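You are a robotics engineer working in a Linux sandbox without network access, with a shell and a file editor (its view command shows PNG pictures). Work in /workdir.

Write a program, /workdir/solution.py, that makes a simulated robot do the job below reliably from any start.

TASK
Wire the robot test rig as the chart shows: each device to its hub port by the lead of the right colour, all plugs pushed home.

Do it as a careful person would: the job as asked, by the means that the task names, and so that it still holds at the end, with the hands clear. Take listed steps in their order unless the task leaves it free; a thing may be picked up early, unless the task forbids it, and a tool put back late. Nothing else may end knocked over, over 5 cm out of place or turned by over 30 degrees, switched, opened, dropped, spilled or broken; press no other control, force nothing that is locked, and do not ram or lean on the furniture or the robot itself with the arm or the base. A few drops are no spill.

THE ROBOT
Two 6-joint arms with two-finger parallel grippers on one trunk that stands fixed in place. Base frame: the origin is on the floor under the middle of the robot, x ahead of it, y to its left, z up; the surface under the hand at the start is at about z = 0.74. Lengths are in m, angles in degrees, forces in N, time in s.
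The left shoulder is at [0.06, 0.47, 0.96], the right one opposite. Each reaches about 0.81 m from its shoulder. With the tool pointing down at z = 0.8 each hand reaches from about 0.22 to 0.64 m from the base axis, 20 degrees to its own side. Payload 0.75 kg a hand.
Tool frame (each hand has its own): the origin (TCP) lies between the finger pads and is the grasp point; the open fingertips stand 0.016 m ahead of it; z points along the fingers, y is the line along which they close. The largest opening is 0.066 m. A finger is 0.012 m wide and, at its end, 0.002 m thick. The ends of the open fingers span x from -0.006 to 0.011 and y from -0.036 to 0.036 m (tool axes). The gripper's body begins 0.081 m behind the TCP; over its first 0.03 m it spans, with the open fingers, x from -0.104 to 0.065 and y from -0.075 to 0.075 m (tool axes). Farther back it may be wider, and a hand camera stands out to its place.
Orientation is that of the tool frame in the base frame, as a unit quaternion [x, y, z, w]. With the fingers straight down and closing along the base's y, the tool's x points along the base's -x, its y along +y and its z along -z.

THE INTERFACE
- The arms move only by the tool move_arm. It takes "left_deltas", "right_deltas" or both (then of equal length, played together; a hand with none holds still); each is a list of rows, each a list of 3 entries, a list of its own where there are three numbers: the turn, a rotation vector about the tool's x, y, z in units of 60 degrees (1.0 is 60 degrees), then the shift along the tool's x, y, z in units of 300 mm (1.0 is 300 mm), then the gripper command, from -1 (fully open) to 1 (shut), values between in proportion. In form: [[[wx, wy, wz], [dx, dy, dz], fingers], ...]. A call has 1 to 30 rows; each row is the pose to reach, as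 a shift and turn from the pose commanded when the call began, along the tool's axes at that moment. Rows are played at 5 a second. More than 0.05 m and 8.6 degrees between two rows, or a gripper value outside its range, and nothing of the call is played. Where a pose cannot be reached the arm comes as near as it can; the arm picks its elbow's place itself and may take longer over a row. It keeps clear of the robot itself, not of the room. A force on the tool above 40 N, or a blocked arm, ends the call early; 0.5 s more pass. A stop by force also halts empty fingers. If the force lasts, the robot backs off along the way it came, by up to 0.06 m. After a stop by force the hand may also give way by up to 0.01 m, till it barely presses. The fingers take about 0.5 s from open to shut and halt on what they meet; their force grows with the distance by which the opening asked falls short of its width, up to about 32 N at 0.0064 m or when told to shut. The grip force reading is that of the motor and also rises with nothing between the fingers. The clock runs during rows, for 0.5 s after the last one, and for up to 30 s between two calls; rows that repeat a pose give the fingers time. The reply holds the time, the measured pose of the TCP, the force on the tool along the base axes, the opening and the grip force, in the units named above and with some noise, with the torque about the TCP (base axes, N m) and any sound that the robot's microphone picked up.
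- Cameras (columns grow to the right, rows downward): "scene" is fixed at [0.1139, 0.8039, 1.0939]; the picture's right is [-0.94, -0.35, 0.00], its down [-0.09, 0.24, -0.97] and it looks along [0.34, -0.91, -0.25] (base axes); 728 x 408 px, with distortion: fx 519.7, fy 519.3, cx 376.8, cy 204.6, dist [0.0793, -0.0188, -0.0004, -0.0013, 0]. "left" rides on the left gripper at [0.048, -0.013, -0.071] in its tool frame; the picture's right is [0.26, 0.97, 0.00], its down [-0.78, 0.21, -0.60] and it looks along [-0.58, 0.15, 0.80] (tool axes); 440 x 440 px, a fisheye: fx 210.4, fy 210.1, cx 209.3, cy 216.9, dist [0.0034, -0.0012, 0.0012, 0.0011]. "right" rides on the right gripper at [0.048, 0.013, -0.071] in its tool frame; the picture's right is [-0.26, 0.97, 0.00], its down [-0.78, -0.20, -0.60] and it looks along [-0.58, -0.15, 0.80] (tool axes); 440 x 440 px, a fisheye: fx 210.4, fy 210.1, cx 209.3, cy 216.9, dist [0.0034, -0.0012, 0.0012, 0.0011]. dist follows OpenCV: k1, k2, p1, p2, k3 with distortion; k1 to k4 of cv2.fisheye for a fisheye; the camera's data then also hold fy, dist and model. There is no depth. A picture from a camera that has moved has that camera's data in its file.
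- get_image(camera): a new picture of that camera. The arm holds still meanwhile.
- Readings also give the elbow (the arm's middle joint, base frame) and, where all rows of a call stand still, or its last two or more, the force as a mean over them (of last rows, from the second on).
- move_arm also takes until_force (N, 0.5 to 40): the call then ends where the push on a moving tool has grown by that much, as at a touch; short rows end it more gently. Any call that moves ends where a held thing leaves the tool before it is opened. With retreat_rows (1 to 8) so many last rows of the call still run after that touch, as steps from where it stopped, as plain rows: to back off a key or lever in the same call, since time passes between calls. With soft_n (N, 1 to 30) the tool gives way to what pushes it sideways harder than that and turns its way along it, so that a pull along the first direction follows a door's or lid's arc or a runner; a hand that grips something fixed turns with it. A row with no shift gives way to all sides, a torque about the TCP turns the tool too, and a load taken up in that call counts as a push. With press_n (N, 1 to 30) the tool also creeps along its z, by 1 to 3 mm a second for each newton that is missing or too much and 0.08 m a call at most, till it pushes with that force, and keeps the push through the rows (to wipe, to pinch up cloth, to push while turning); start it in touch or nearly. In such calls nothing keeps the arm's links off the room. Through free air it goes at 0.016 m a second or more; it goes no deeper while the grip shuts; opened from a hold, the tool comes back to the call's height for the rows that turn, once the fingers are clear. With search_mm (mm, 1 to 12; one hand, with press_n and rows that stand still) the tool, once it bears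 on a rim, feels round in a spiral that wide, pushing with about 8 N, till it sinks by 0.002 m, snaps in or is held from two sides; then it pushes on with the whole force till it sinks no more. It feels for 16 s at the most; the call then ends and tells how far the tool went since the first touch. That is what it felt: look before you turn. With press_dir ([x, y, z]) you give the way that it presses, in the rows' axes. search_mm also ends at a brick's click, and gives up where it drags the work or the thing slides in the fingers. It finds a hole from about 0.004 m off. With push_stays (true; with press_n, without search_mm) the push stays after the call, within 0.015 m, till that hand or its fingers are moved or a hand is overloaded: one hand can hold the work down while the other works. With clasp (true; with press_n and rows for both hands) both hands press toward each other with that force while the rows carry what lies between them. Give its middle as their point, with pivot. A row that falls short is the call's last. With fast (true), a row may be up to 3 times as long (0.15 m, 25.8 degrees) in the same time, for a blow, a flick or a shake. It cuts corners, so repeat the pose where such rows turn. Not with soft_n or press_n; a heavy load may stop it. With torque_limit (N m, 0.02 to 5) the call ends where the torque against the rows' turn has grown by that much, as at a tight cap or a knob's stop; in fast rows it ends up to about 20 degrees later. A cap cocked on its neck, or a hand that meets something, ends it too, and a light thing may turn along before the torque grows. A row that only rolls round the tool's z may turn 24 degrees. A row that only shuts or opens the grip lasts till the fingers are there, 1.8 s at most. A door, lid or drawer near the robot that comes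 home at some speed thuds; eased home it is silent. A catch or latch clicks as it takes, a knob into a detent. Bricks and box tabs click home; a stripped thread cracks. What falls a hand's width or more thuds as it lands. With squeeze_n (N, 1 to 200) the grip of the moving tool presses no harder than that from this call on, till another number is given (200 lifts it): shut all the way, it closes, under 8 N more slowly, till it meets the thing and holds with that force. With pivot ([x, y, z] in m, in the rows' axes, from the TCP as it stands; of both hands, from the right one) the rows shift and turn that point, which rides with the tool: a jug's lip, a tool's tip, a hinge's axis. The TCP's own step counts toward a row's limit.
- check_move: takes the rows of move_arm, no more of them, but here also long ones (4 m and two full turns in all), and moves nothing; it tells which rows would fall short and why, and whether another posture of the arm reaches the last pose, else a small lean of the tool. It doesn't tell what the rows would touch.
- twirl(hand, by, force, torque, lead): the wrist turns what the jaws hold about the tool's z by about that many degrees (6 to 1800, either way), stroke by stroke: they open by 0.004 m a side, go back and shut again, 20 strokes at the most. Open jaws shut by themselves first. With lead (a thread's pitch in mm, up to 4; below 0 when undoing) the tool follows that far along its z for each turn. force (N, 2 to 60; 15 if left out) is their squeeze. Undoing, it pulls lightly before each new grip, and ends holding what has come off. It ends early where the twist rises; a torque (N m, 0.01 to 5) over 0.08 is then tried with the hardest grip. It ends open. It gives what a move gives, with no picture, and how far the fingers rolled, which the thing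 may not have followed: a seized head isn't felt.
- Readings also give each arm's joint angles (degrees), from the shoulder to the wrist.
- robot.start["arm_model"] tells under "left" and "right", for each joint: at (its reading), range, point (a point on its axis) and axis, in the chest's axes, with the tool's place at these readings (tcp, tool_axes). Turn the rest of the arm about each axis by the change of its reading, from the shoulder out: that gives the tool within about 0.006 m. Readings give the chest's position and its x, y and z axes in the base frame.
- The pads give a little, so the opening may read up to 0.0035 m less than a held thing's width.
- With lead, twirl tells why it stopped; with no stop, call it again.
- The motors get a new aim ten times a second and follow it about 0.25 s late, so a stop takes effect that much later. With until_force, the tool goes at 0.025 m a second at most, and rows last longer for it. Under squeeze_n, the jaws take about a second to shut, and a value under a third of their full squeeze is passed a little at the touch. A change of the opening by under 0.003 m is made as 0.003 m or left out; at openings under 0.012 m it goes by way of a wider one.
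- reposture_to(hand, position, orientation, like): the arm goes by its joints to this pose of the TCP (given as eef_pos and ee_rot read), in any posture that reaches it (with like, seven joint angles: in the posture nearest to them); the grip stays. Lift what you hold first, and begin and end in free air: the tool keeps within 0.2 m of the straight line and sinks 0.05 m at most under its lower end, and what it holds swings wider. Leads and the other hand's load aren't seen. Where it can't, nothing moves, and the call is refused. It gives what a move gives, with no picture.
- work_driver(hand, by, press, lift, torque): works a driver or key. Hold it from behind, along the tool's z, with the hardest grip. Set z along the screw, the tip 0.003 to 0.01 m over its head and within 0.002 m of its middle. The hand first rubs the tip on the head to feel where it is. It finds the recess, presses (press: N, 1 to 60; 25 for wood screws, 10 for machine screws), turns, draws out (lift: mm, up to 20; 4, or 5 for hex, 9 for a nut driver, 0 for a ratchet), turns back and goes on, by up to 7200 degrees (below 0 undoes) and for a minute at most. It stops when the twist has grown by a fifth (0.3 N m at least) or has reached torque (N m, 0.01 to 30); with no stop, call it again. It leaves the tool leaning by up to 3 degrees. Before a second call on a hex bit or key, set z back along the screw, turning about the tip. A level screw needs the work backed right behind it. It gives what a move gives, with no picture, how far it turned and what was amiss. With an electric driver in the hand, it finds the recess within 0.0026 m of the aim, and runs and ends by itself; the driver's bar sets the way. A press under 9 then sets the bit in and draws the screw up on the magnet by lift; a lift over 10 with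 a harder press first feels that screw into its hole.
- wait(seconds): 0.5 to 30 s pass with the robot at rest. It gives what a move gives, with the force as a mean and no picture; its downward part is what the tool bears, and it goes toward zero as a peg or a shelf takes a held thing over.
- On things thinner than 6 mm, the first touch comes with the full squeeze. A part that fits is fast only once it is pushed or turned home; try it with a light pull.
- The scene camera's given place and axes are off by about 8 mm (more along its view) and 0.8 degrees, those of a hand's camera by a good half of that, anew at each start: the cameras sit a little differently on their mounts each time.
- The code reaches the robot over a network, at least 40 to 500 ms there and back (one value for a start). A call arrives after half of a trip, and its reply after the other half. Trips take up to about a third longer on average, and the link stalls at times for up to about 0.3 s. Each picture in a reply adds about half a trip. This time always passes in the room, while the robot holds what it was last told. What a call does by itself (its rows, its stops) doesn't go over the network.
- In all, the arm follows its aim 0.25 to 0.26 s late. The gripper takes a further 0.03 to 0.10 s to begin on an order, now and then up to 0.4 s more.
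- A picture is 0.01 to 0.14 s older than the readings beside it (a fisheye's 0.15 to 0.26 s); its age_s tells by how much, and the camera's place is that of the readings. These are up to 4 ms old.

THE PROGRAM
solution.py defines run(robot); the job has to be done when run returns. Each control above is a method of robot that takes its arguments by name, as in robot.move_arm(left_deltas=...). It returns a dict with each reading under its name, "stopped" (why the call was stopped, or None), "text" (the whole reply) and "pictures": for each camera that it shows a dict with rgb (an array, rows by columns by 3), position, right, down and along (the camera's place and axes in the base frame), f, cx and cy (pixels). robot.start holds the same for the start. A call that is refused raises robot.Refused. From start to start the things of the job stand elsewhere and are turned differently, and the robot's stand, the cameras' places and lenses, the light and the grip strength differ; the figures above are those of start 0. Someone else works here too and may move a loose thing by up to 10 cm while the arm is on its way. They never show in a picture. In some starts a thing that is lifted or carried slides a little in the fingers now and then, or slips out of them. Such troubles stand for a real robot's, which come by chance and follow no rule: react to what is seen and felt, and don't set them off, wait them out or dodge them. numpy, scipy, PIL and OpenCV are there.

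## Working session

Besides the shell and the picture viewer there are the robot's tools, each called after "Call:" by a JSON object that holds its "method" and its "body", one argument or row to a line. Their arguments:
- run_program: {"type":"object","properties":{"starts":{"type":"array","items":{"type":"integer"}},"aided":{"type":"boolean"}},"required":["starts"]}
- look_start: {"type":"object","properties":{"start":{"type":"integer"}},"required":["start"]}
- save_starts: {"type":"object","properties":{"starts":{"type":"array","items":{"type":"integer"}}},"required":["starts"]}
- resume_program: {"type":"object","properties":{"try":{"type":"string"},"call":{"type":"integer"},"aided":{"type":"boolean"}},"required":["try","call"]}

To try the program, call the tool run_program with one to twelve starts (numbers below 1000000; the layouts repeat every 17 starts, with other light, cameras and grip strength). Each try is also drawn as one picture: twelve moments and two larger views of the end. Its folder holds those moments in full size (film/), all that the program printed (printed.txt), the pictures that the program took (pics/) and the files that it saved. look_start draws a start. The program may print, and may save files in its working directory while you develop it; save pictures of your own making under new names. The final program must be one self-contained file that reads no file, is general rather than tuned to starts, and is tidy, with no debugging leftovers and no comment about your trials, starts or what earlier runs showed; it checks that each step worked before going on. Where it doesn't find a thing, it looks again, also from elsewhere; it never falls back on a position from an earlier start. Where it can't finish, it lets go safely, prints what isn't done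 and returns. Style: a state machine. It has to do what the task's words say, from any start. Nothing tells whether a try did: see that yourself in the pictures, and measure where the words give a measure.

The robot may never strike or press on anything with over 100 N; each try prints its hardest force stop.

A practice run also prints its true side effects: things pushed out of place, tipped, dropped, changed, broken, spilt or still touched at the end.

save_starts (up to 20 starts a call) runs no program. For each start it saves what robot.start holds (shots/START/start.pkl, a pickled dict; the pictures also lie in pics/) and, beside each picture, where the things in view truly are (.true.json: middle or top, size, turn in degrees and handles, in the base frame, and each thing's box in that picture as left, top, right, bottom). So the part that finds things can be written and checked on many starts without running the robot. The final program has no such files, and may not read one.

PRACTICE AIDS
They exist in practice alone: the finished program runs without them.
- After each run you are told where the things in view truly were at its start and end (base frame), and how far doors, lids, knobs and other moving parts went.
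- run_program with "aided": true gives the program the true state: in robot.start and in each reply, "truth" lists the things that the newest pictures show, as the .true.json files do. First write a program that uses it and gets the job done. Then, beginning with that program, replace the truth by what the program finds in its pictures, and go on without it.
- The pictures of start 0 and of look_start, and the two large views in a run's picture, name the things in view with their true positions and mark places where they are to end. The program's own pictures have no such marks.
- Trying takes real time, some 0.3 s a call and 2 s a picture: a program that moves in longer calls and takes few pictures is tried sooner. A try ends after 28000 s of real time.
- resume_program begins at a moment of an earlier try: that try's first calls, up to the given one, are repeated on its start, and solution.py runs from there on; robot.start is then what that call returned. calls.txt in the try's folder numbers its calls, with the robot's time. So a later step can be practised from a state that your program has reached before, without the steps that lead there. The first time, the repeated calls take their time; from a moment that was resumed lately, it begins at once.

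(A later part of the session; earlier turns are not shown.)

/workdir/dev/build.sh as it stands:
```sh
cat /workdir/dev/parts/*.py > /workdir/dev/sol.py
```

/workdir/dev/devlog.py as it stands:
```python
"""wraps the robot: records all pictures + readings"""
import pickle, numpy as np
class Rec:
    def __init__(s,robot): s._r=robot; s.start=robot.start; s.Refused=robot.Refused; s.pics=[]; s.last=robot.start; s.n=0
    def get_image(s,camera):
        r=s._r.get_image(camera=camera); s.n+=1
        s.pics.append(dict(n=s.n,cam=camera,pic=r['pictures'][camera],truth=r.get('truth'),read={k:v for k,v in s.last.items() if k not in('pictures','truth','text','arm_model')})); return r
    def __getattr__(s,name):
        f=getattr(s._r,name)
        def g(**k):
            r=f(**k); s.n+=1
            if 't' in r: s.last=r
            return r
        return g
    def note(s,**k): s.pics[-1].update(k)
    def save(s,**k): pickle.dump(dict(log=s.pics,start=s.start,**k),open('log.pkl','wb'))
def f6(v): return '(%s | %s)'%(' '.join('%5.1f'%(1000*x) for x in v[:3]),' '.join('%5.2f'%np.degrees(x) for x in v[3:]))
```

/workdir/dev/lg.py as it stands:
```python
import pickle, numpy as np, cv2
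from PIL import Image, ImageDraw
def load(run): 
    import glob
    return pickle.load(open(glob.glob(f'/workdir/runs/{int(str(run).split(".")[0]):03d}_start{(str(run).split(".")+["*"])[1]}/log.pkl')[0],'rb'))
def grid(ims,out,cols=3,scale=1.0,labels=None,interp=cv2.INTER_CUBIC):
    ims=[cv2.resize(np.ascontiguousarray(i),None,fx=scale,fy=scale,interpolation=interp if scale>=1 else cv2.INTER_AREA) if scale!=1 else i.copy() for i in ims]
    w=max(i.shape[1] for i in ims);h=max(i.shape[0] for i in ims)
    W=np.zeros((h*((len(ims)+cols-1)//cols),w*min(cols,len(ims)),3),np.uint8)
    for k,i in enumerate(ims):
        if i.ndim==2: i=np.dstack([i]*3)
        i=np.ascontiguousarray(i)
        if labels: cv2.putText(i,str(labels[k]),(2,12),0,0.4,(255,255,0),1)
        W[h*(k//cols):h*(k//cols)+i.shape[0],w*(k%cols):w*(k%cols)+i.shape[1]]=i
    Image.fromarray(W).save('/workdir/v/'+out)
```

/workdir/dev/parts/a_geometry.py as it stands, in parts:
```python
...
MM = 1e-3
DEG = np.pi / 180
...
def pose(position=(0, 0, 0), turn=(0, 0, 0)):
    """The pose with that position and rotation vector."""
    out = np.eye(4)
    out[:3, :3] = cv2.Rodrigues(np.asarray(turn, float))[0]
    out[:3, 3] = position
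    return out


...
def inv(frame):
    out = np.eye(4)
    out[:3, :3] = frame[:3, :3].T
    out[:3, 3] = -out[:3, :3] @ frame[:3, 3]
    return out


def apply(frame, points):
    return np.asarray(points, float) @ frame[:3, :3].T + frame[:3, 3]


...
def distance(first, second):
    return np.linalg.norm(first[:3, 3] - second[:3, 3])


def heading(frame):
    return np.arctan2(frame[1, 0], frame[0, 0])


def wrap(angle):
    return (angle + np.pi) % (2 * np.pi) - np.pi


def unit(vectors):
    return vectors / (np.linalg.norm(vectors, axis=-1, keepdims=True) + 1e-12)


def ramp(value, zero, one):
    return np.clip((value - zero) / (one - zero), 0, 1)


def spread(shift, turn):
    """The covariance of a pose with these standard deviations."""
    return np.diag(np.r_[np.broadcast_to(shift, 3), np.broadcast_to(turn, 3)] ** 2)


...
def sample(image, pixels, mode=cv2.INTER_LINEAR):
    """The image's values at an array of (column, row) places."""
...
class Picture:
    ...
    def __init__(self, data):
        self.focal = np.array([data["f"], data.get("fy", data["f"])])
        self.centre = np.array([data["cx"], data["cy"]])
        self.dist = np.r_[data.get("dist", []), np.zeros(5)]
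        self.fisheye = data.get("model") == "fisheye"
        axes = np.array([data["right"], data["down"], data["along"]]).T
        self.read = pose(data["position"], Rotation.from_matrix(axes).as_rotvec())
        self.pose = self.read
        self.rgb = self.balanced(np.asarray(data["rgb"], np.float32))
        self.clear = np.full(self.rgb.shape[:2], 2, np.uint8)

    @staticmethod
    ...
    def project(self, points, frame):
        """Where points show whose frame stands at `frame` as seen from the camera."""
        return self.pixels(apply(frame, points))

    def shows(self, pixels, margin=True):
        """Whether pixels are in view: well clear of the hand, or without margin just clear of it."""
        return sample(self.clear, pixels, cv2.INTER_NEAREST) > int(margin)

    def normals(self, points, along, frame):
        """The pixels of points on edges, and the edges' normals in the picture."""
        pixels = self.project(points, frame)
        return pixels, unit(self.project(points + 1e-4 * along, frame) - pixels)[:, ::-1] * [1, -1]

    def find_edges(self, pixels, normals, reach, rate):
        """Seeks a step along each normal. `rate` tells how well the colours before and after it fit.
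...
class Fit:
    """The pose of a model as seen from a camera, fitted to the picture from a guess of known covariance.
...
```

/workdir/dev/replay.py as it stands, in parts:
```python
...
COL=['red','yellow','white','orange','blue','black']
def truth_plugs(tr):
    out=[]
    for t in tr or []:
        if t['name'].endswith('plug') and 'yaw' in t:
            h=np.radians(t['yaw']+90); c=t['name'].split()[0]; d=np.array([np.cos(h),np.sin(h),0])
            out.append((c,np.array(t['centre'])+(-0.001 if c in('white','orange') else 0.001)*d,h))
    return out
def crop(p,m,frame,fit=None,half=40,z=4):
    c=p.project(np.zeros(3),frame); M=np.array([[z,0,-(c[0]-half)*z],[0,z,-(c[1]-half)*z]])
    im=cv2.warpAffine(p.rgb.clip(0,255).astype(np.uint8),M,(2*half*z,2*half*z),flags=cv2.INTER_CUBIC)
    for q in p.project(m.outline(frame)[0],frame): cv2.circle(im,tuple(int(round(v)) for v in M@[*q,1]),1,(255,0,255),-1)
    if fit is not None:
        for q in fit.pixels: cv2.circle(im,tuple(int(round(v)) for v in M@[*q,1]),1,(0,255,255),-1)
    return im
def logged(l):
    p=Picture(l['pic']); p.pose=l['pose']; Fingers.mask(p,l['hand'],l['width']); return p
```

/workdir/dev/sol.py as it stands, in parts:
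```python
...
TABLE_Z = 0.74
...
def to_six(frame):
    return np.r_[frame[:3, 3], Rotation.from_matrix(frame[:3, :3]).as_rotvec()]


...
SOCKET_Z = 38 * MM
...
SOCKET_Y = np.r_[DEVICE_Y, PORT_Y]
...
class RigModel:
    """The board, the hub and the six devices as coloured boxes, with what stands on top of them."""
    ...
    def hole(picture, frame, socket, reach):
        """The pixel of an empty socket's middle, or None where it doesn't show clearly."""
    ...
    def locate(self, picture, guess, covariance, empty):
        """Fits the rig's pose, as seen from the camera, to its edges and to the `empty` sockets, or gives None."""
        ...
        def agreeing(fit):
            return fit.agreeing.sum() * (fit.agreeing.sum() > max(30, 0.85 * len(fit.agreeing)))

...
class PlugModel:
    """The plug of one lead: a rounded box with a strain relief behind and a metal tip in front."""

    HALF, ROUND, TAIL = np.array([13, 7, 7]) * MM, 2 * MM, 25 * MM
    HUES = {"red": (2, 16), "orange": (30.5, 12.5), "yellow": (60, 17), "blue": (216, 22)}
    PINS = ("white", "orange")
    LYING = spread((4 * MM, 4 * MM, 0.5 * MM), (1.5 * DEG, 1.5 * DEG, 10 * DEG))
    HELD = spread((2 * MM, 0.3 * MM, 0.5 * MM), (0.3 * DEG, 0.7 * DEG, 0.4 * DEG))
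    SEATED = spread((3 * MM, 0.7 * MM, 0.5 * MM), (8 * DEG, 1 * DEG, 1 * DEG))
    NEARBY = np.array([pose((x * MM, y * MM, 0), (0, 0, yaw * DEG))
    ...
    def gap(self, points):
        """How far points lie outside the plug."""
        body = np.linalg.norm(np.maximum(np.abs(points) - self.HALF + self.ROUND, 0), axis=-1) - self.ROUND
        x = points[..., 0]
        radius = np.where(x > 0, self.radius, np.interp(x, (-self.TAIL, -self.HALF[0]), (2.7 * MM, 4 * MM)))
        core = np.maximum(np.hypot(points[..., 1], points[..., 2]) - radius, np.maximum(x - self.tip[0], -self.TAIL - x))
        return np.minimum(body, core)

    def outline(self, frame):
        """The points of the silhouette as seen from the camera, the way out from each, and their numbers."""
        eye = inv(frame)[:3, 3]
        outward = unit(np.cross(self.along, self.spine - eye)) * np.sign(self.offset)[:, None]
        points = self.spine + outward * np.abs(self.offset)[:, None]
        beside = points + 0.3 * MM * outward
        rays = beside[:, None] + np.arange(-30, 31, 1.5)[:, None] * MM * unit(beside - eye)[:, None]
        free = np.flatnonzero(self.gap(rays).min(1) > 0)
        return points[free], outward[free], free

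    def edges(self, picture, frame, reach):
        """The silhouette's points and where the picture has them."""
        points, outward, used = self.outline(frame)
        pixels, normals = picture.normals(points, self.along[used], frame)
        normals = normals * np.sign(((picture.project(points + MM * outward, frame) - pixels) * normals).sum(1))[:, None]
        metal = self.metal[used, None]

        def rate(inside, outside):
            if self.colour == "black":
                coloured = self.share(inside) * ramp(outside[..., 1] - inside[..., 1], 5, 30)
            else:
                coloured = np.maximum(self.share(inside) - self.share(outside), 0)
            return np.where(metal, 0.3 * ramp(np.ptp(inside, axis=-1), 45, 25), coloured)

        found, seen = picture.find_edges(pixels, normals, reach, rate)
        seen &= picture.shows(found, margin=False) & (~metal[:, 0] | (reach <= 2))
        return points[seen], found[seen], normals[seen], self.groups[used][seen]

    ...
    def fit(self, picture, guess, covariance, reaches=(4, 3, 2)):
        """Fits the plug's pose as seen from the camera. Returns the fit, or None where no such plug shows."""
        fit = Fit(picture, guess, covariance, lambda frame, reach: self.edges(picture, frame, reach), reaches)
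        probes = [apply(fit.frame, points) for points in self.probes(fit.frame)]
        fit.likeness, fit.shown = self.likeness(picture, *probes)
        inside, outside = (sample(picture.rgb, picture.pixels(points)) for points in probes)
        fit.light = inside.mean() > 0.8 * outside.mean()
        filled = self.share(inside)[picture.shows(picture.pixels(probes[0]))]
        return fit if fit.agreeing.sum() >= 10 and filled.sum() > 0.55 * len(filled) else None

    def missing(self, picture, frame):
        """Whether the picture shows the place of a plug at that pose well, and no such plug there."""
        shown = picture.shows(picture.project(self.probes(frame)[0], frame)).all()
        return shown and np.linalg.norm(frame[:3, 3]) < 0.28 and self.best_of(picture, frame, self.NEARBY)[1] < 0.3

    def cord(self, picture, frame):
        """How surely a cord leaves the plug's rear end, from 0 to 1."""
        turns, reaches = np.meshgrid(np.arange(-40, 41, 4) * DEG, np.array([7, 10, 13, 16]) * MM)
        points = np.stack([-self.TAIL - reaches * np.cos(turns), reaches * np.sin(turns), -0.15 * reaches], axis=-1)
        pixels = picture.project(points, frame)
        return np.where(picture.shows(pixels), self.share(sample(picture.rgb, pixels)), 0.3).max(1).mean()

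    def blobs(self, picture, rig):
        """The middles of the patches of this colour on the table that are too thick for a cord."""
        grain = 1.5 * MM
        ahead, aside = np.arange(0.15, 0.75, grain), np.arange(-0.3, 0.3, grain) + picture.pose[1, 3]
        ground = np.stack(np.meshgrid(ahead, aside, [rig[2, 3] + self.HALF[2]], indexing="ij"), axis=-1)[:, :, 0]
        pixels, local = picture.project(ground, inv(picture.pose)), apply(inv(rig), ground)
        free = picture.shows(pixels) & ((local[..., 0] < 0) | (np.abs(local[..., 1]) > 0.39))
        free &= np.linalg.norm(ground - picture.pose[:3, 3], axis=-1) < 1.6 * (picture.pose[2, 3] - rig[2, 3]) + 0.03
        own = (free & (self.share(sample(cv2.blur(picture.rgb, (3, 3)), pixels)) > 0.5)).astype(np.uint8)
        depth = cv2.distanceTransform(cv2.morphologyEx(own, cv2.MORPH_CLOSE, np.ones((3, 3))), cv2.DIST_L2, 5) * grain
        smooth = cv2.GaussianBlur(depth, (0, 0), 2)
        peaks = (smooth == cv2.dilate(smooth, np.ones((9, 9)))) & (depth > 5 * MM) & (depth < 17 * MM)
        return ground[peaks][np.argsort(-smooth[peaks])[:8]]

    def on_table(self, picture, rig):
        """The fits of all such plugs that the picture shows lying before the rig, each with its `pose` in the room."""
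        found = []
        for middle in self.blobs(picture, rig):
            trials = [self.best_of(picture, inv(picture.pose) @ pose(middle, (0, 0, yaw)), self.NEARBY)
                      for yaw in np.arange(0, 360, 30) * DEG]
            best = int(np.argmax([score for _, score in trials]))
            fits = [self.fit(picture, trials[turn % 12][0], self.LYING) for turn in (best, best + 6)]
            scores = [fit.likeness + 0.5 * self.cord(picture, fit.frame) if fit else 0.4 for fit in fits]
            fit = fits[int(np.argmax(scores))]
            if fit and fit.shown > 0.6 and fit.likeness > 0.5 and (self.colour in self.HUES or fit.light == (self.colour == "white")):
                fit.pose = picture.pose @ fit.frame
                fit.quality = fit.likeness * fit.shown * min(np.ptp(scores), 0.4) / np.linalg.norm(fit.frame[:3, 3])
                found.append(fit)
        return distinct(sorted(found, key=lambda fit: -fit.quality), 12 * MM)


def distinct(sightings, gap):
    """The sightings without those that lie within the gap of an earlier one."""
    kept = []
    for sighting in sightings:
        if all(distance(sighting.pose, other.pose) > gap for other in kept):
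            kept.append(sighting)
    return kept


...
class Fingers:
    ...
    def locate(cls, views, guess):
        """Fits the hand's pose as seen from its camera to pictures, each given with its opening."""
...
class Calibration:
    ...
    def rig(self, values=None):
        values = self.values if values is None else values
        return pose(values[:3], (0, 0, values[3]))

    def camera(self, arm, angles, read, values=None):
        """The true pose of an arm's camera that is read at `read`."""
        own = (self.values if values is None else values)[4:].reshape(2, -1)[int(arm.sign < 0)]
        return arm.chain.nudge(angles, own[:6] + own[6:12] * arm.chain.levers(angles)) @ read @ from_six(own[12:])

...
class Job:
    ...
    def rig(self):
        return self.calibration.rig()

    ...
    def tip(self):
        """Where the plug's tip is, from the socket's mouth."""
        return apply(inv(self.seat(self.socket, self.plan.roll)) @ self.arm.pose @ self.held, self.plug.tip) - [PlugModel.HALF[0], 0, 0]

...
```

```bash
cd /workdir/dev; cp -r parts parts_v1; cat > parts/b_zplug.py <<'E'


# ---------------------------------------------------------------------------------- the plugs

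HUES = {"red": (2, 16), "orange": (30.5, 12.5), "yellow": (60, 17), "blue": (216, 22)}
COLOURS = (*HUES, "white", "black")


def saturation(rgb):
    return np.ptp(rgb, axis=-1) / (rgb.max(-1) + 15)


def share(colour, rgb):
    """How surely each of the colours seen is that of this lead, from 0 to 1."""
    red, green, blue = np.moveaxis(rgb, -1, 0)
    if colour in HUES:
        middle, half = HUES[colour]
        off = np.abs(wrap(np.arctan2(3 ** 0.5 * (green - blue), 2 * red - green - blue) - middle * DEG)) / DEG
        return ramp(off, half + 3, half - 3) * ramp(saturation(rgb), 0.17, 0.28)
    grey = ramp((green - (red + blue) / 2) / (green + 15), 0.125, 0.06) * ramp(saturation(rgb), 0.27, 0.17)
    return grey * (ramp(rgb.max(-1), 42, 62) if colour == "white" else ramp(rgb.max(-1), 145, 110))


def cluttered(picture, pixels, colours=COLOURS):
    """Whether these pixels show a lead of one of the colours."""
    rgb = sample(picture.smooth, pixels)
    return picture.shows(pixels) & (np.max([share(colour, rgb) for colour in colours], axis=0) > 0.6)


class PlugModel:
    """The plug of one lead: a rounded box with a strain relief behind and a metal tip in front."""

    HALF, ROUND, TAIL = np.array([13, 7, 7]) * MM, 2 * MM, 25 * MM
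    PINS = ("white", "orange")
    LYING = spread((4 * MM, 4 * MM, 0.5 * MM), (1.5 * DEG, 1.5 * DEG, 10 * DEG))
    HELD = spread((2 * MM, 0.3 * MM, 0.5 * MM), (0.3 * DEG, 0.7 * DEG, 0.4 * DEG))
    SEATED = spread((3 * MM, 0.7 * MM, 0.3 * MM), (8 * DEG, 1 * DEG, 2 * DEG))
    NEARBY = np.array([pose((x * MM, y * MM, 0), (0, 0, yaw * DEG))
                       for x in range(-8, 9, 2) for y in range(-4, 5, 2) for yaw in range(-15, 16, 6)])

    def __init__(self, colour):
        self.colour = colour
        self.length, self.radius = (14 * MM, 1.75 * MM) if colour in self.PINS else (10 * MM, 2.75 * MM)
        self.tip = np.array([self.HALF[0] + self.length, 0, 0])
        inner, rods = self.HALF - self.ROUND, []
        for axis, first, second in itertools.product(range(3), (-1, 1), (-1, 1)):
            ends = inner * np.roll([[-1, first, second], [1, first, second]], axis, axis=1)
            rods.append((ends, (self.ROUND, self.ROUND), 11 if axis == 0 else 8, False))
        rods.append((np.outer([-14 * MM, MM - self.TAIL], [1, 0, 0]), (3.9 * MM, 2.8 * MM), 6, False))
        rods.append((np.outer([14 * MM, self.tip[0] - MM], [1, 0, 0]), (self.radius, self.radius), 7, True))
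        rows = [(point, unit(ends[1] - ends[0]), sign * radius, metal, 2 * rod + (sign > 0))
                for rod, (ends, radii, count, metal) in enumerate(rods) for sign in (-1, 1)
                for point, radius in zip(np.linspace(*ends, count), np.linspace(*radii, count))]
        self.spine, self.along, self.offset, self.metal, self.groups = (np.array(column) for column in zip(*rows))

    def shown_at(self, picture, points):
        """How surely the picture has this lead's colour at points in the camera's frame."""
        pixels = picture.pixels(points)
        return share(self.colour, sample(picture.rgb, pixels)) * picture.shows(pixels)

    def stands_out(self, inside, outside):
        """How surely colours just inside the outline are the plug's. Black mirrors the table, so darkness counts too."""
        own = share(self.colour, inside)
        if self.colour != "black":
            return own
        return np.maximum(own, ramp(inside[..., 1] / (outside[..., 1] + 1), 0.75, 0.55) * ramp(saturation(inside), 0.35, 0.25))

    def gap(self, points):
        """How far points lie outside the plug."""
        body = np.linalg.norm(np.maximum(np.abs(points) - self.HALF + self.ROUND, 0), axis=-1) - self.ROUND
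        x = points[..., 0]
        radius = np.where(x > 0, self.radius, np.interp(x, (-self.TAIL, -self.HALF[0]), (2.7 * MM, 4 * MM)))
        core = np.maximum(np.hypot(points[..., 1], points[..., 2]) - radius, np.maximum(x - self.tip[0], -self.TAIL - x))
        return np.minimum(body, core)

    def passes(self, frame, points):
        """By how much the camera's lines of sight through these points of the plug's frame miss the plug."""
        rays = unit(points - inv(frame)[:3, 3])
        return self.gap(points[..., None, :] + np.arange(-30, 31, 1.5)[:, None] * MM * rays[..., None, :]).min(-1)

    def outline(self, frame):
        """The points of the silhouette as seen from the camera, the way out from each, and their numbers."""
        outward = unit(np.cross(self.along, self.spine - inv(frame)[:3, 3])) * np.sign(self.offset)[:, None]
        points = self.spine + outward * np.abs(self.offset)[:, None]
        free = np.flatnonzero(self.passes(frame, points + 0.3 * MM * outward) > 0)
        return points[free], outward[free], free

    def edges(self, picture, frame, reach):
        """The silhouette's points and where the picture has them."""
        points, outward, used = self.outline(frame)
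        pixels, normals = picture.normals(points, self.along[used], frame)
        normals = normals * np.sign(((picture.project(points + MM * outward, frame) - pixels) * normals).sum(1))[:, None]
        metal = self.metal[used, None]

        def rate(inside, outside):
            if self.colour == "black":
                coloured = self.stands_out(inside, outside) * ramp(outside[..., 1] - inside[..., 1], 5, 30)
            else:
                coloured = np.maximum(share(self.colour, inside) - share(self.colour, outside), 0)
            return np.where(metal, 0.3 * ramp(np.ptp(inside, axis=-1), 45, 25), coloured)

        found, seen = picture.find_edges(pixels, normals, reach, rate)
        seen &= picture.shows(found, margin=False) & (~metal[:, 0] | (reach <= 2))
        return points[seen], found[seen], normals[seen], self.groups[used][seen]

    def probes(self, frame):
        """Points that should show the plug's colour; then their neighbours outside and the tip, which should not."""
        points, outward, used = self.outline(frame)
        metal = self.metal[used]
        return (points - 1.5 * MM * outward)[~metal], np.vstack([(points + 2 * MM * outward)[~metal], points[metal]])

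    def compare(self, picture, inside, outside):
        """At probes in the camera's frame: how much of the plug shows, how well its colour fills it, how much spills."""
        pixels = picture.pixels(inside)
        shown = picture.shows(pixels)
        own = self.stands_out(sample(picture.rgb, pixels), sample(picture.rgb, picture.pixels(outside[..., :shown.shape[-1], :])))
        return shown.mean(-1), (own * shown).sum(-1) / np.maximum(shown.sum(-1), 10), self.shown_at(picture, outside).mean(-1)

    def best_of(self, picture, frame):
        """The pose near this one at which the picture looks most like a plug, and how much (1 at best)."""
        frames = frame @ self.NEARBY
        probes = (points @ frames[:, :3, :3].swapaxes(1, 2) + frames[:, None, :3, 3] for points in self.probes(frame))
        shown, filled, spilt = self.compare(picture, *probes)
        scores = (filled - spilt) * np.sqrt(shown)
        return frames[scores.argmax()], scores.max()

    def fit(self, picture, guess, covariance, reaches=(4, 3, 2)):
        """Fits the plug's pose as seen from the camera. Returns the fit, or None where no such plug shows."""
        fit = Fit(picture, guess, covariance, lambda frame, reach: self.edges(picture, frame, reach), reaches)
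        fit.shown, filled, spilt = self.compare(picture, *(apply(fit.frame, points) for points in self.probes(fit.frame)))
        fit.likeness = filled - spilt
        return fit if fit.agreeing.sum() >= 10 and filled > 0.55 else None

    def missing(self, picture, frame):
        """Whether the picture shows the place of a plug at that pose well, and no such plug there."""
        shown = picture.shows(picture.project(self.probes(frame)[0], frame)).all()
        return shown and np.linalg.norm(frame[:3, 3]) < 0.28 and self.best_of(picture, frame)[1] < 0.3

    def trace(self, picture, frame, steps):
        """Poses along the cord as far as it shows, 8 mm apart, each with its x towards the plug."""
        turns = np.arange(-36, 37, 4) * DEG
        ahead = np.stack([apply(pose(turn=(0, 0, turn)), np.outer([-5, -9, -13, -17], [MM, 0, 0])) for turn in turns])
        frames = [frame @ pose((-self.TAIL, 0, -3 * MM))]
        while len(frames) <= steps:
            scores = self.shown_at(picture, apply(frames[-1], ahead)).mean(1)
            if scores.max() < 0.2:
                break
            turn = np.average(turns, weights=scores ** 4 * (np.abs(turns - turns[scores.argmax()]) < 15 * DEG))
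            frames.append(frames[-1] @ pose(turn=(0, 0, turn)) @ pose((-8 * MM, 0, 0)))
        return frames[1:]

    def covered(self, picture, frame):
        """Whether another lead's cord lies across the plug."""
        along = np.arange(-self.TAIL, self.tip[0], MM)
        points = np.stack([along, 0 * along, np.where(np.abs(along) < self.HALF[0], self.HALF[2], 2 * MM)], axis=1)
        pixels = picture.project(points, frame)
        strange = cluttered(picture, pixels, [colour for colour in HUES if colour != self.colour])
        if self.colour in HUES:
            strange |= cluttered(picture, pixels, ("white", "black")) & (along < self.HALF[0] - 2 * MM)
        return (strange[1:] & strange[:-1]).any()

    def room(self, picture, frame, hold):
        """How far the table is bare to the left and to the right of a hold on the lead, up to 20 mm."""
        across = np.arange(5, 21) * MM
        points = np.stack(np.meshgrid(np.arange(-6, 7, 3) * MM, np.outer([1, -1], across), [0]), axis=-1).reshape(2, len(across), -1, 3)
        points = apply(inv(frame) @ hold, points) * [1, 1, 0] - [0, 0, 3 * MM]
        taken = (cluttered(picture, picture.project(points, frame)) & (self.passes(frame, points) > 2 * MM)).any(-1)
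        return np.where(taken, across, across[-1]).min(1)

    def blobs(self, picture, rig):
        """The middles of the patches of this colour on the table that are too thick for a cord."""
        grain = 1.5 * MM
        ahead, aside = np.arange(0.19, 0.75, grain), np.arange(-0.3, 0.3, grain) + picture.pose[1, 3]
        ground = np.stack(np.meshgrid(ahead, aside, [rig[2, 3] + self.HALF[2]], indexing="ij"), axis=-1)[:, :, 0]
        local = apply(inv(rig), ground)
        free = ((local[..., 0] < 0) | (np.abs(local[..., 1]) > 0.39)) & picture.overlooks(ground)
        pixels, own = picture.project(ground[free], inv(picture.pose)), np.zeros(free.shape, np.uint8)
        own[free] = picture.shows(pixels) & (share(self.colour, sample(picture.smooth, pixels)) > 0.5)
        depth = cv2.distanceTransform(cv2.morphologyEx(own, cv2.MORPH_CLOSE, np.ones((4, 4))), cv2.DIST_L2, 5) * grain
        smooth = cv2.GaussianBlur(depth, (0, 0), 2)
        thick = (depth > (5 * MM if self.colour in HUES else 4 * MM)) & (depth < 17 * MM)
        peaks = thick & (smooth == cv2.dilate(smooth, np.ones((9, 9))))
        return ground[peaks][np.argsort(-smooth[peaks])[:8]]

    def on_bare_table(self, picture, frame):
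        """Whether there is mostly table round the plug, and a grey one is as much lighter or darker as it should be."""
        around = picture.project(self.probes(frame)[1] * [1.1, 1.3, 1], frame)
        top, table = sample(picture.rgb, picture.project(self.HALF * [0, 0, 1], frame)), sample(picture.rgb, around)
        light = top.mean() > 0.85 * np.median(table.mean(-1))
        return cluttered(picture, around).mean() < 0.5 and (self.colour in HUES or light == (self.colour == "white"))

    def on_table(self, picture, rig):
        """The fits of all such plugs that the picture shows lying before the rig, each with its `pose` in the room."""
        found = []
        for middle in self.blobs(picture, rig):
            trials = [self.best_of(picture, inv(picture.pose) @ pose(middle, (0, 0, yaw))) for yaw in np.arange(0, 360, 30) * DEG]
            best = int(np.argmax([score for _, score in trials]))
            fits = [self.fit(picture, trials[turn % 12][0], self.LYING) for turn in (best, best + 6)]
            scores = [fit.likeness + 0.15 * len(self.trace(picture, fit.frame, 3)) if fit else 0.4 for fit in fits]
            fit = fits[int(np.argmax(scores))]
            if fit and fit.shown > 0.6 and fit.likeness > 0.5 and self.on_bare_table(picture, fit.frame):
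                fit.pose = picture.pose @ fit.frame
                fit.quality = fit.likeness * fit.shown * min(np.ptp(scores), 0.4) / np.linalg.norm(fit.frame[:3, 3])
                found.append(fit)
        return distinct(sorted(found, key=lambda fit: -fit.quality), 12 * MM)


def distinct(sightings, gap):
    """The sightings without those that lie within the gap of an earlier one."""
    kept = []
    for sighting in sightings:
        if all(distance(sighting.pose, other.pose) > gap for other in kept):
            kept.append(sighting)
    return kept
E
python - <<'E'
import re
p='/workdir/dev/parts/a_geometry.py'; s=open(p).read()
s=s.replace("""        self.clear = np.full(self.rgb.shape[:2], 2, np.uint8)
""","""        self.smooth = cv2.blur(self.rgb, (3, 3))
        self.clear = np.full(self.rgb.shape[:2], 2, np.uint8)
""")
s=s.replace('''    def normals(self, points, along, frame):''','''    def overlooks(self, places):
        """Whether the camera looks down on places on the table steeply enough to judge them."""
        offsets = self.pose[:3, 3] - places
        return np.linalg.norm(offsets, axis=-1) < 1.6 * offsets[..., 2] + 0.04

    def normals(self, points, along, frame):''')
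open(p,'w').write(s)
E
sh build.sh; cat > t_plug.py <<'E'
from replay import *
import sys,time
from multiprocessing import Pool
P={c:PlugModel(c) for c in COL}
def one(run):
    L=load(run); out=[]
    for i,l in enumerate(L['log']):
        if l.get('tag') not in('survey','approach','release','withdraw','search') or 'pose' not in l: continue
        p=logged(l); T=truth_plugs(l['truth'])
        for c in COL:
            t=time.time(); F=P[c].on_table(p,l['rig']); t=time.time()-t
            tt=[x for x in T if x[0]==c]; used=set()
            for f in F:
                d=[np.linalg.norm(f.pose[:2,3]-x[1][:2]) for x in tt]
                k=int(np.argmin(d)) if d and min(d)<0.015 else None
                if k is not None: used.add(k)
                out.append(dict(run=run,i=i,tag=l['tag'],c=c,kind='hit' if k is not None else 'extra',pos=f.pose[:2,3]*1000,h=np.degrees(heading(f.pose)),dh=k is not None and np.degrees(wrap(heading(f.pose)-tt[k][2])),like=f.likeness,q=f.quality,t=t,frame=f.frame))
            for k,x in enumerate(tt):
                fr=inv(p.pose)@pose(x[1],(0,0,x[2]))
                if k not in used and x[1][2]<0.755 and p.overlooks(x[1]+[0,0,0]) and p.shows(p.project(P[c].probes(fr)[0],fr)).all(): out.append(dict(run=run,i=i,tag=l['tag'],c=c,kind='miss',pos=x[1][:2]*1000,frame=fr))
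    return out
if __name__=='__main__':
    R=sum(Pool(2).map(one,sys.argv[1:]),[]); pickle.dump(R,open('/tmp/tp.pkl','wb'))
    for c in COL:
        r=[x for x in R if x['c']==c]; h=[x for x in r if x['kind']=='hit']
        print(c,{k:sum(x['kind']==k for x in r) for k in('hit','extra','miss')},'bad heading',sum(10<abs(x['dh'])<170 for x in h),'flip',sum(abs(x['dh'])>=170 for x in h),'like',np.percentile([x['like'] for x in r if 'like' in x],[5,50]).round(2))
E
export OMP_NUM_THREADS=1; time python t_plug.py 15 16.1 16.2 16.3 16.4 16.5
```

```text
red {'hit': 174, 'extra': 8, 'miss': 10} bad heading 1 flip 1 like [0.68 0.93]
yellow {'hit': 130, 'extra': 3, 'miss': 2} bad heading 1 flip 0 like [0.63 0.83]
white {'hit': 140, 'extra': 20, 'miss': 1} bad heading 9 flip 1 like [0.52 0.74]
orange {'hit': 159, 'extra': 3, 'miss': 6} bad heading 7 flip 1 like [0.56 0.89]
blue {'hit': 115, 'extra': 5, 'miss': 0} bad heading 0 flip 0 like [0.73 0.94]
black {'hit': 0, 'extra': 144, 'miss': 0} bad heading 0 flip 0 like [0.71 0.98]
real	2m17.547s
user	4m7.868s
sys	0m6.057s
```

```bash
cd /workdir/dev; cat > t_plug2.py <<'E'
from replay import *
import sys
R=pickle.load(open('/tmp/tp.pkl','rb')); sel=[x for x in R if eval(sys.argv[1])][:int(sys.argv[2]) if len(sys.argv)>2 else 40]
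LL={}; ims=[];lab=[]
for x in sel:
    L=LL.setdefault(x['run'],None) or load(x['run']); LL[x['run']]=L
    p=logged(L['log'][x['i']]); ims.append(crop(p,PlugModel(x['c']),x['frame'],None,40,2)); lab.append('%s/%d %s %s %.2f'%(x['run'],x['i'],x['c'][:2],x['kind'][0],x.get('like',0)))
grid(ims,'a.png',cols=8,labels=lab); print(len(sel))
E
python t_plug2.py "x['c']!='black' and (x['kind']=='extra' or x['kind']=='hit' and abs(x['dh'])>10)" 64
```

```text
60
```

View /workdir/v/a.png

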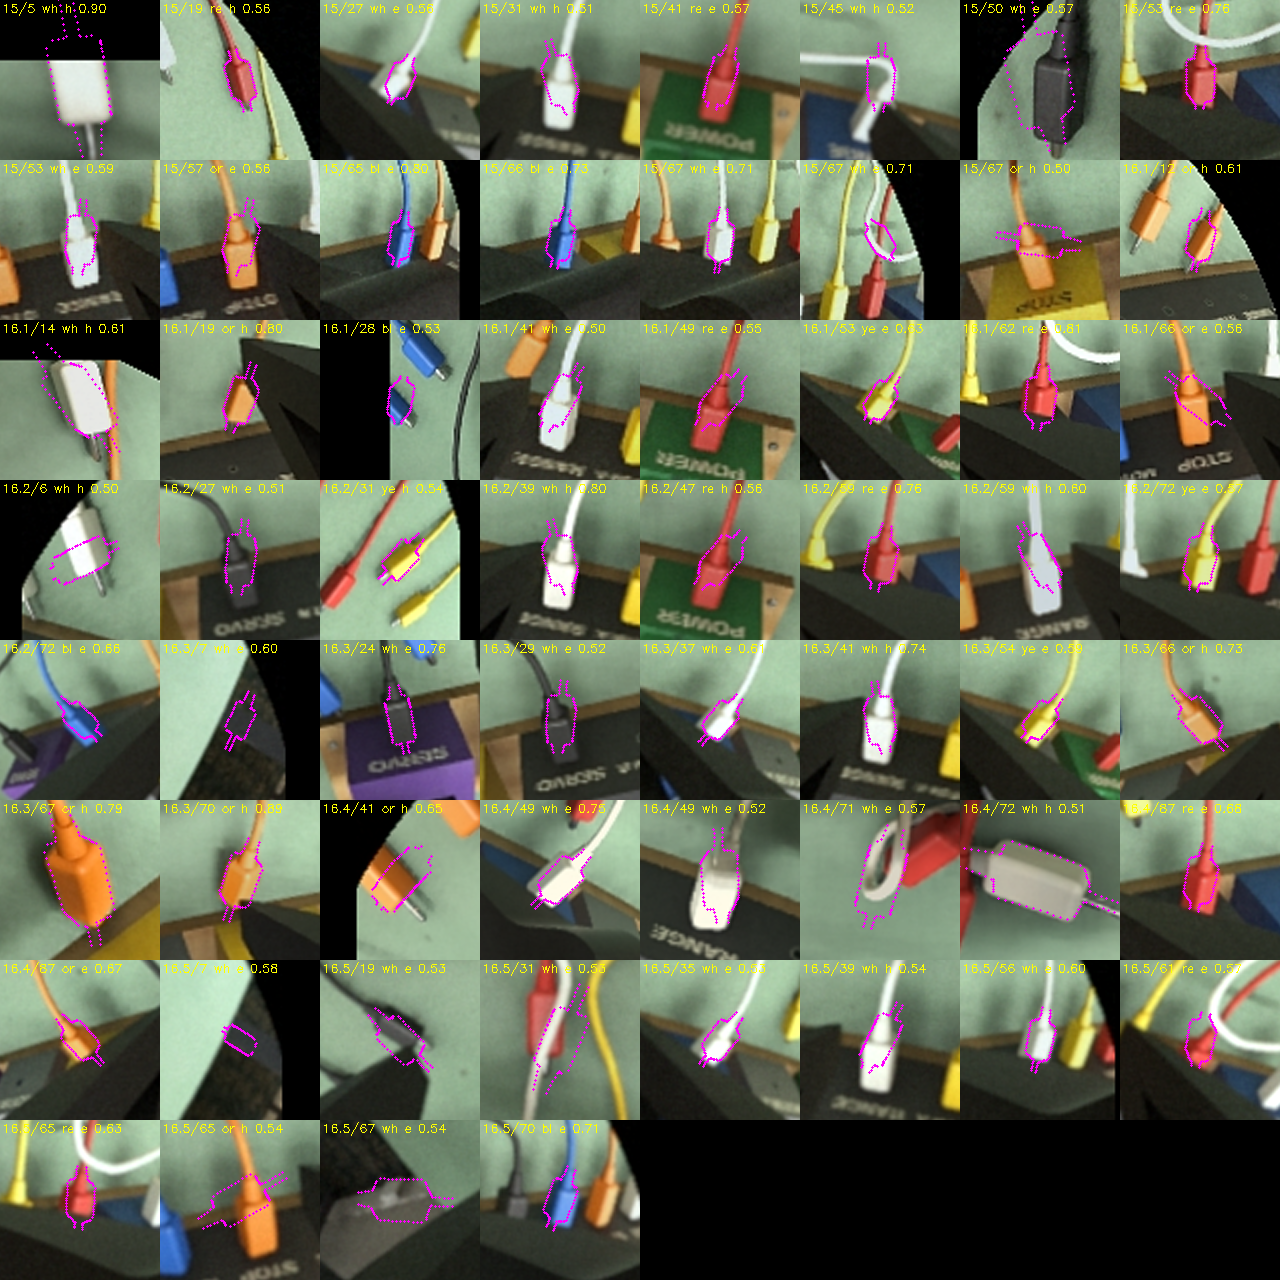

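```bash
cd /workdir/dev; python - <<'E'
p='/workdir/dev/parts/b_zplug.py'; s=open(p).read()
s=s.replace("""        fit.likeness = filled - spilt
""","""        fit.likeness = filled - spilt
        fit.outlined = fit.agreeing.sum() / max(picture.shows(picture.project(self.outline(fit.frame)[0], fit.frame)).sum(), 1)
""")
s=s.replace("""light = top.mean() > 0.85 * np.median(table.mean(-1))""","""light = top.mean() > 0.85 * np.percentile(table.mean(-1), 75)""")
s=s.replace("""scores = [fit.likeness + 0.15 * len(self.trace(picture, fit.frame, 3)) if fit else 0.4 for fit in fits]""","""scores = [fit.likeness + fit.outlined + 0.15 * len(self.trace(picture, fit.frame, 3)) if fit else 0.8 for fit in fits]""")
open(p,'w').write(s)
p='t_plug.py'; s=open(p).read()
s=s.replace("like=f.likeness,","like=f.likeness,ol=f.outlined,shown=f.shown,")
s=s.replace("""            tt=[x""","""            seats=[apply(inv(p.pose)@l['rig'],(-.013,SOCKET_Y[k],SOCKET_Z)) for k in l['filled']]
            F=[f for f in F if all(np.linalg.norm(np.cross(unit(f.frame[:3,3]),q))>.01 for q in seats)]
            tt=[x""")
s+="""
        for k,rr in(('good',[x for x in h if abs(x['dh'])<10]),('bad',[x for x in r if x['kind']=='extra' or x['kind']=='hit' and abs(x['dh'])>=10])):
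            if rr: print('    ',k,len(rr),'ol',np.percentile([x['ol'] for x in rr],[0,3,10,50,90,100]).round(2),'shown',np.percentile([x['shown'] for x in rr],[3,10,50]).round(2))
"""
open(p,'w').write(s)
E
sh build.sh; export OMP_NUM_THREADS=1; python t_plug.py 15 16.1 16.2 16.3 16.4 16.5; sed -i "s/x.get('like',0)/x.get('ol',0)/" t_plug2.py; python t_plug2.py "x['c']=='black' and x['ol']<0.6 or x['c']!='black' and (x['kind']=='extra' or x['kind']=='hit' and abs(x['dh'])>10)" 64
```

```text
red {'hit': 173, 'extra': 1, 'miss': 9} bad heading 1 flip 1 like [0.73 0.93]
     good 171 ol [0.34 0.6  0.64 0.79 0.93 1.08] shown [0.78 1.   1.  ]
     bad 3 ol [0.38 0.39 0.42 0.56 0.87 0.94] shown [0.67 0.67 0.68]
yellow {'hit': 130, 'extra': 0, 'miss': 2} bad heading 1 flip 1 like [0.65 0.84]
     good 128 ol [0.36 0.53 0.62 0.75 0.87 1.05] shown [0.8  0.99 1.  ]
     bad 2 ol [0.53 0.54 0.55 0.63 0.7  0.72] shown [1. 1. 1.]
white {'hit': 138, 'extra': 8, 'miss': 1} bad heading 7 flip 1 like [0.52 0.76]
     good 130 ol [0.42 0.55 0.62 0.79 0.92 1.19] shown [0.76 1.   1.  ]
     bad 16 ol [0.3  0.33 0.38 0.43 0.73 0.84] shown [0.6  0.62 0.78]
orange {'hit': 159, 'extra': 0, 'miss': 6} bad heading 7 flip 1 like [0.57 0.89]
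     good 151 ol [0.47 0.51 0.59 0.76 0.9  1.4 ] shown [0.69 0.92 1.  ]
     bad 8 ol [0.39 0.4  0.42 0.51 0.86 0.94] shown [0.61 0.63 0.92]
blue {'hit': 115, 'extra': 1, 'miss': 0} bad heading 0 flip 0 like [0.81 0.94]
     good 115 ol [0.26 0.53 0.65 0.81 0.92 1.08] shown [0.65 0.99 1.  ]
     bad 1 ol [0.36 0.36 0.36 0.36 0.36 0.36] shown [0.92 0.92 0.92]
black {'hit': 0, 'extra': 151, 'miss': 0} bad heading 0 flip 0 like [0.63 0.97]
     bad 151 ol [0.26 0.46 0.63 0.89 0.98 1.29] shown [0.76 1.   1.  ]
43
```

View /workdir/v/a.png

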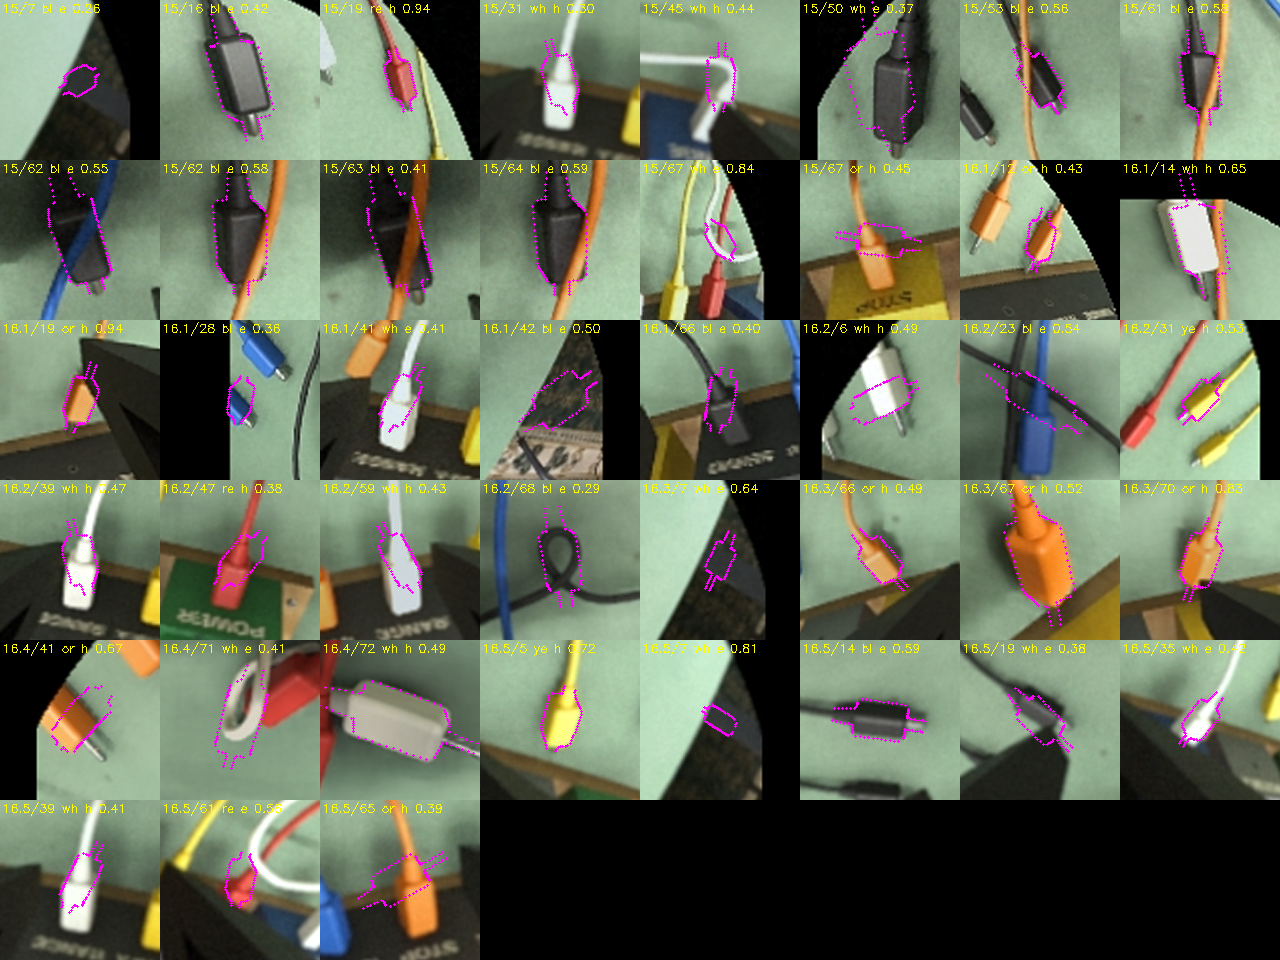

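```bash
cd /workdir/dev; python - <<'E'
p='/workdir/dev/parts/b_zplug.py'; s=open(p).read()
s=s.replace("""free = ((local[..., 0] < 0) | (np.abs(local[..., 1]) > 0.39)) & picture.overlooks(ground)""","""free = ((local[..., 0] < 0) | (np.abs(local[..., 1]) > 0.39)) & (np.abs(ground[..., 1]) < 0.61) & picture.overlooks(ground)""")
s=s.replace("""if fit and fit.shown > 0.6 and fit.likeness > 0.5 and self.on_bare_table(picture, fit.frame):""","""if fit and fit.shown > 0.7 and fit.likeness + fit.outlined > 1.05 and self.on_bare_table(picture, fit.frame):""")
s=s.replace("fit.quality = fit.likeness * fit.shown *","fit.quality = fit.likeness * fit.outlined * fit.shown *")
s+='''

class TableMap:
    """Where on the table something lies, as the hand cameras last saw it."""

    GRAIN, CORNER = 2 * MM, np.array([0.2, -0.62])

    def __init__(self):
        cells = np.stack(np.meshgrid(np.arange(210), np.arange(620), indexing="ij"), axis=-1)
        self.places = np.dstack([self.CORNER + self.GRAIN * cells, np.full(cells.shape[:2], TABLE_Z + 3 * MM)])
        self.taken = np.zeros(cells.shape[:2], bool)

    def update(self, picture):
        near = picture.overlooks(self.places)
        pixels = picture.project(self.places[near], inv(picture.pose))
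        self.taken[near] = np.where(picture.shows(pixels), cluttered(picture, pixels), self.taken[near])

    def clearance(self, points):
        """How far points are from the nearest thing on the table."""
        taken = cv2.morphologyEx(self.taken.astype(np.uint8), cv2.MORPH_OPEN, np.ones((1, 2)))
        taken |= cv2.morphologyEx(self.taken.astype(np.uint8), cv2.MORPH_OPEN, np.ones((2, 1)))
        gaps = cv2.distanceTransform(1 - taken, cv2.DIST_L2, 5) * self.GRAIN
        return sample(gaps, (points[..., 1::-1] - self.CORNER[::-1]) / self.GRAIN)
'''
open(p,'w').write(s)
E
sh build.sh; cat > t_seat.py <<'E'
from replay import *
import sys
P={c:PlugModel(c) for c in COL}; M=RigModel(); res={}; ims=[];lab=[]
for run in sys.argv[1:]:
    L=load(run)
    for i,l in enumerate(L['log']):
        if l.get('tag')!='release': continue
        p=logged(l); rig=l['rig']
        fit=M.locate(p,inv(p.pose)@rig,spread(2*MM,0.5*DEG),set(range(12))-l['filled'])
        if not fit: print('norig',run,i); continue
        T=truth_plugs(l['truth'])
        for k in range(12):
            seat=pose((-.013,SOCKET_Y[k],SOCKET_Z)); c=COL[k%6]; fr=fit.frame@seat; eye=inv(fr)[:3,3]
            if abs(eye[1])>0.09: continue
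            if not p.shows(p.project(P[c].probes(fr)[0],fr)).all(): continue
            there=any(x[0]==c and np.linalg.norm(x[1]-(rig@seat)[:3,3])<0.015 for x in T) if c!='black' else k in l['filled']
            f=P[c].fit(p,fr,PlugModel.SEATED); h=M.hole(p,fit.frame,k,3) is not None
            d=f and to_six(inv(fr)@f.frame)[0]*1000
            res.setdefault((c,k>=6,there),[]).append((d,h,f and f.outlined))
            if there and (f is None or abs(d)>1.0 or h) or not there and f: ims.append(crop(p,P[c],f.frame if f else fr,f,32,3)); lab.append('%s/%d %s %s'%(run,i,d and round(d,1),h))
for k,v in sorted(res.items()):
    d=[x[0] for x in v if x[0] is not None]
    print(k,len(v),'fits',len(d),'holes',sum(x[1] for x in v),np.percentile(d,[0,10,50,90,100]).round(1) if d else '',np.round(np.min([x[2] for x in v if x[2]]),2) if d else '')
grid(ims[:42],'a.png',cols=7,labels=lab)
E
python t_seat.py 15 16.1 16.2 16.3 16.4 16.5
```

```text
norig 16.3 62
('black', False, True) 5 fits 5 holes 0 [-1.9 -1.4 -0.5 -0.4 -0.3] 0.24
('black', True, False) 1 fits 0 holes 0  
('black', True, True) 10 fits 10 holes 0 [-3.2 -2.2 -1.1 -0.4 -0.2] 0.29
('blue', False, True) 6 fits 6 holes 0 [-2.1 -2.  -1.1 -0.4 -0.4] 0.76
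('blue', True, False) 10 fits 0 holes 0  
('blue', True, True) 6 fits 6 holes 0 [-1.  -1.  -0.7 -0.6 -0.5] 0.79
('orange', False, True) 6 fits 6 holes 0 [-1.3 -1.3 -0.8 -0.5 -0.3] 0.56
('orange', True, False) 3 fits 0 holes 0  
('orange', True, True) 10 fits 10 holes 0 [-1.5 -1.4 -1.  -0.5 -0.4] 0.16
('red', False, True) 5 fits 5 holes 0 [-0.7 -0.6 -0.5 -0.3 -0.2] 0.82
('red', True, False) 6 fits 0 holes 0  
('red', True, True) 6 fits 6 holes 0 [-0.8 -0.8 -0.8 -0.4 -0.2] 0.65
('white', False, True) 6 fits 6 holes 0 [-1.4 -1.2 -0.8 -0.7 -0.6] 0.89
('white', True, True) 14 fits 14 holes 0 [-1.5 -1.5 -0.7 -0.2 -0.1] 0.69
('yellow', False, True) 6 fits 6 holes 0 [-0.9 -0.8 -0.5 -0.1  0.1] 0.46
('yellow', True, False) 7 fits 0 holes 1  
('yellow', True, True) 10 fits 10 holes 0 [-2.1 -1.9 -0.8  0.1  0.3] 0.27
```

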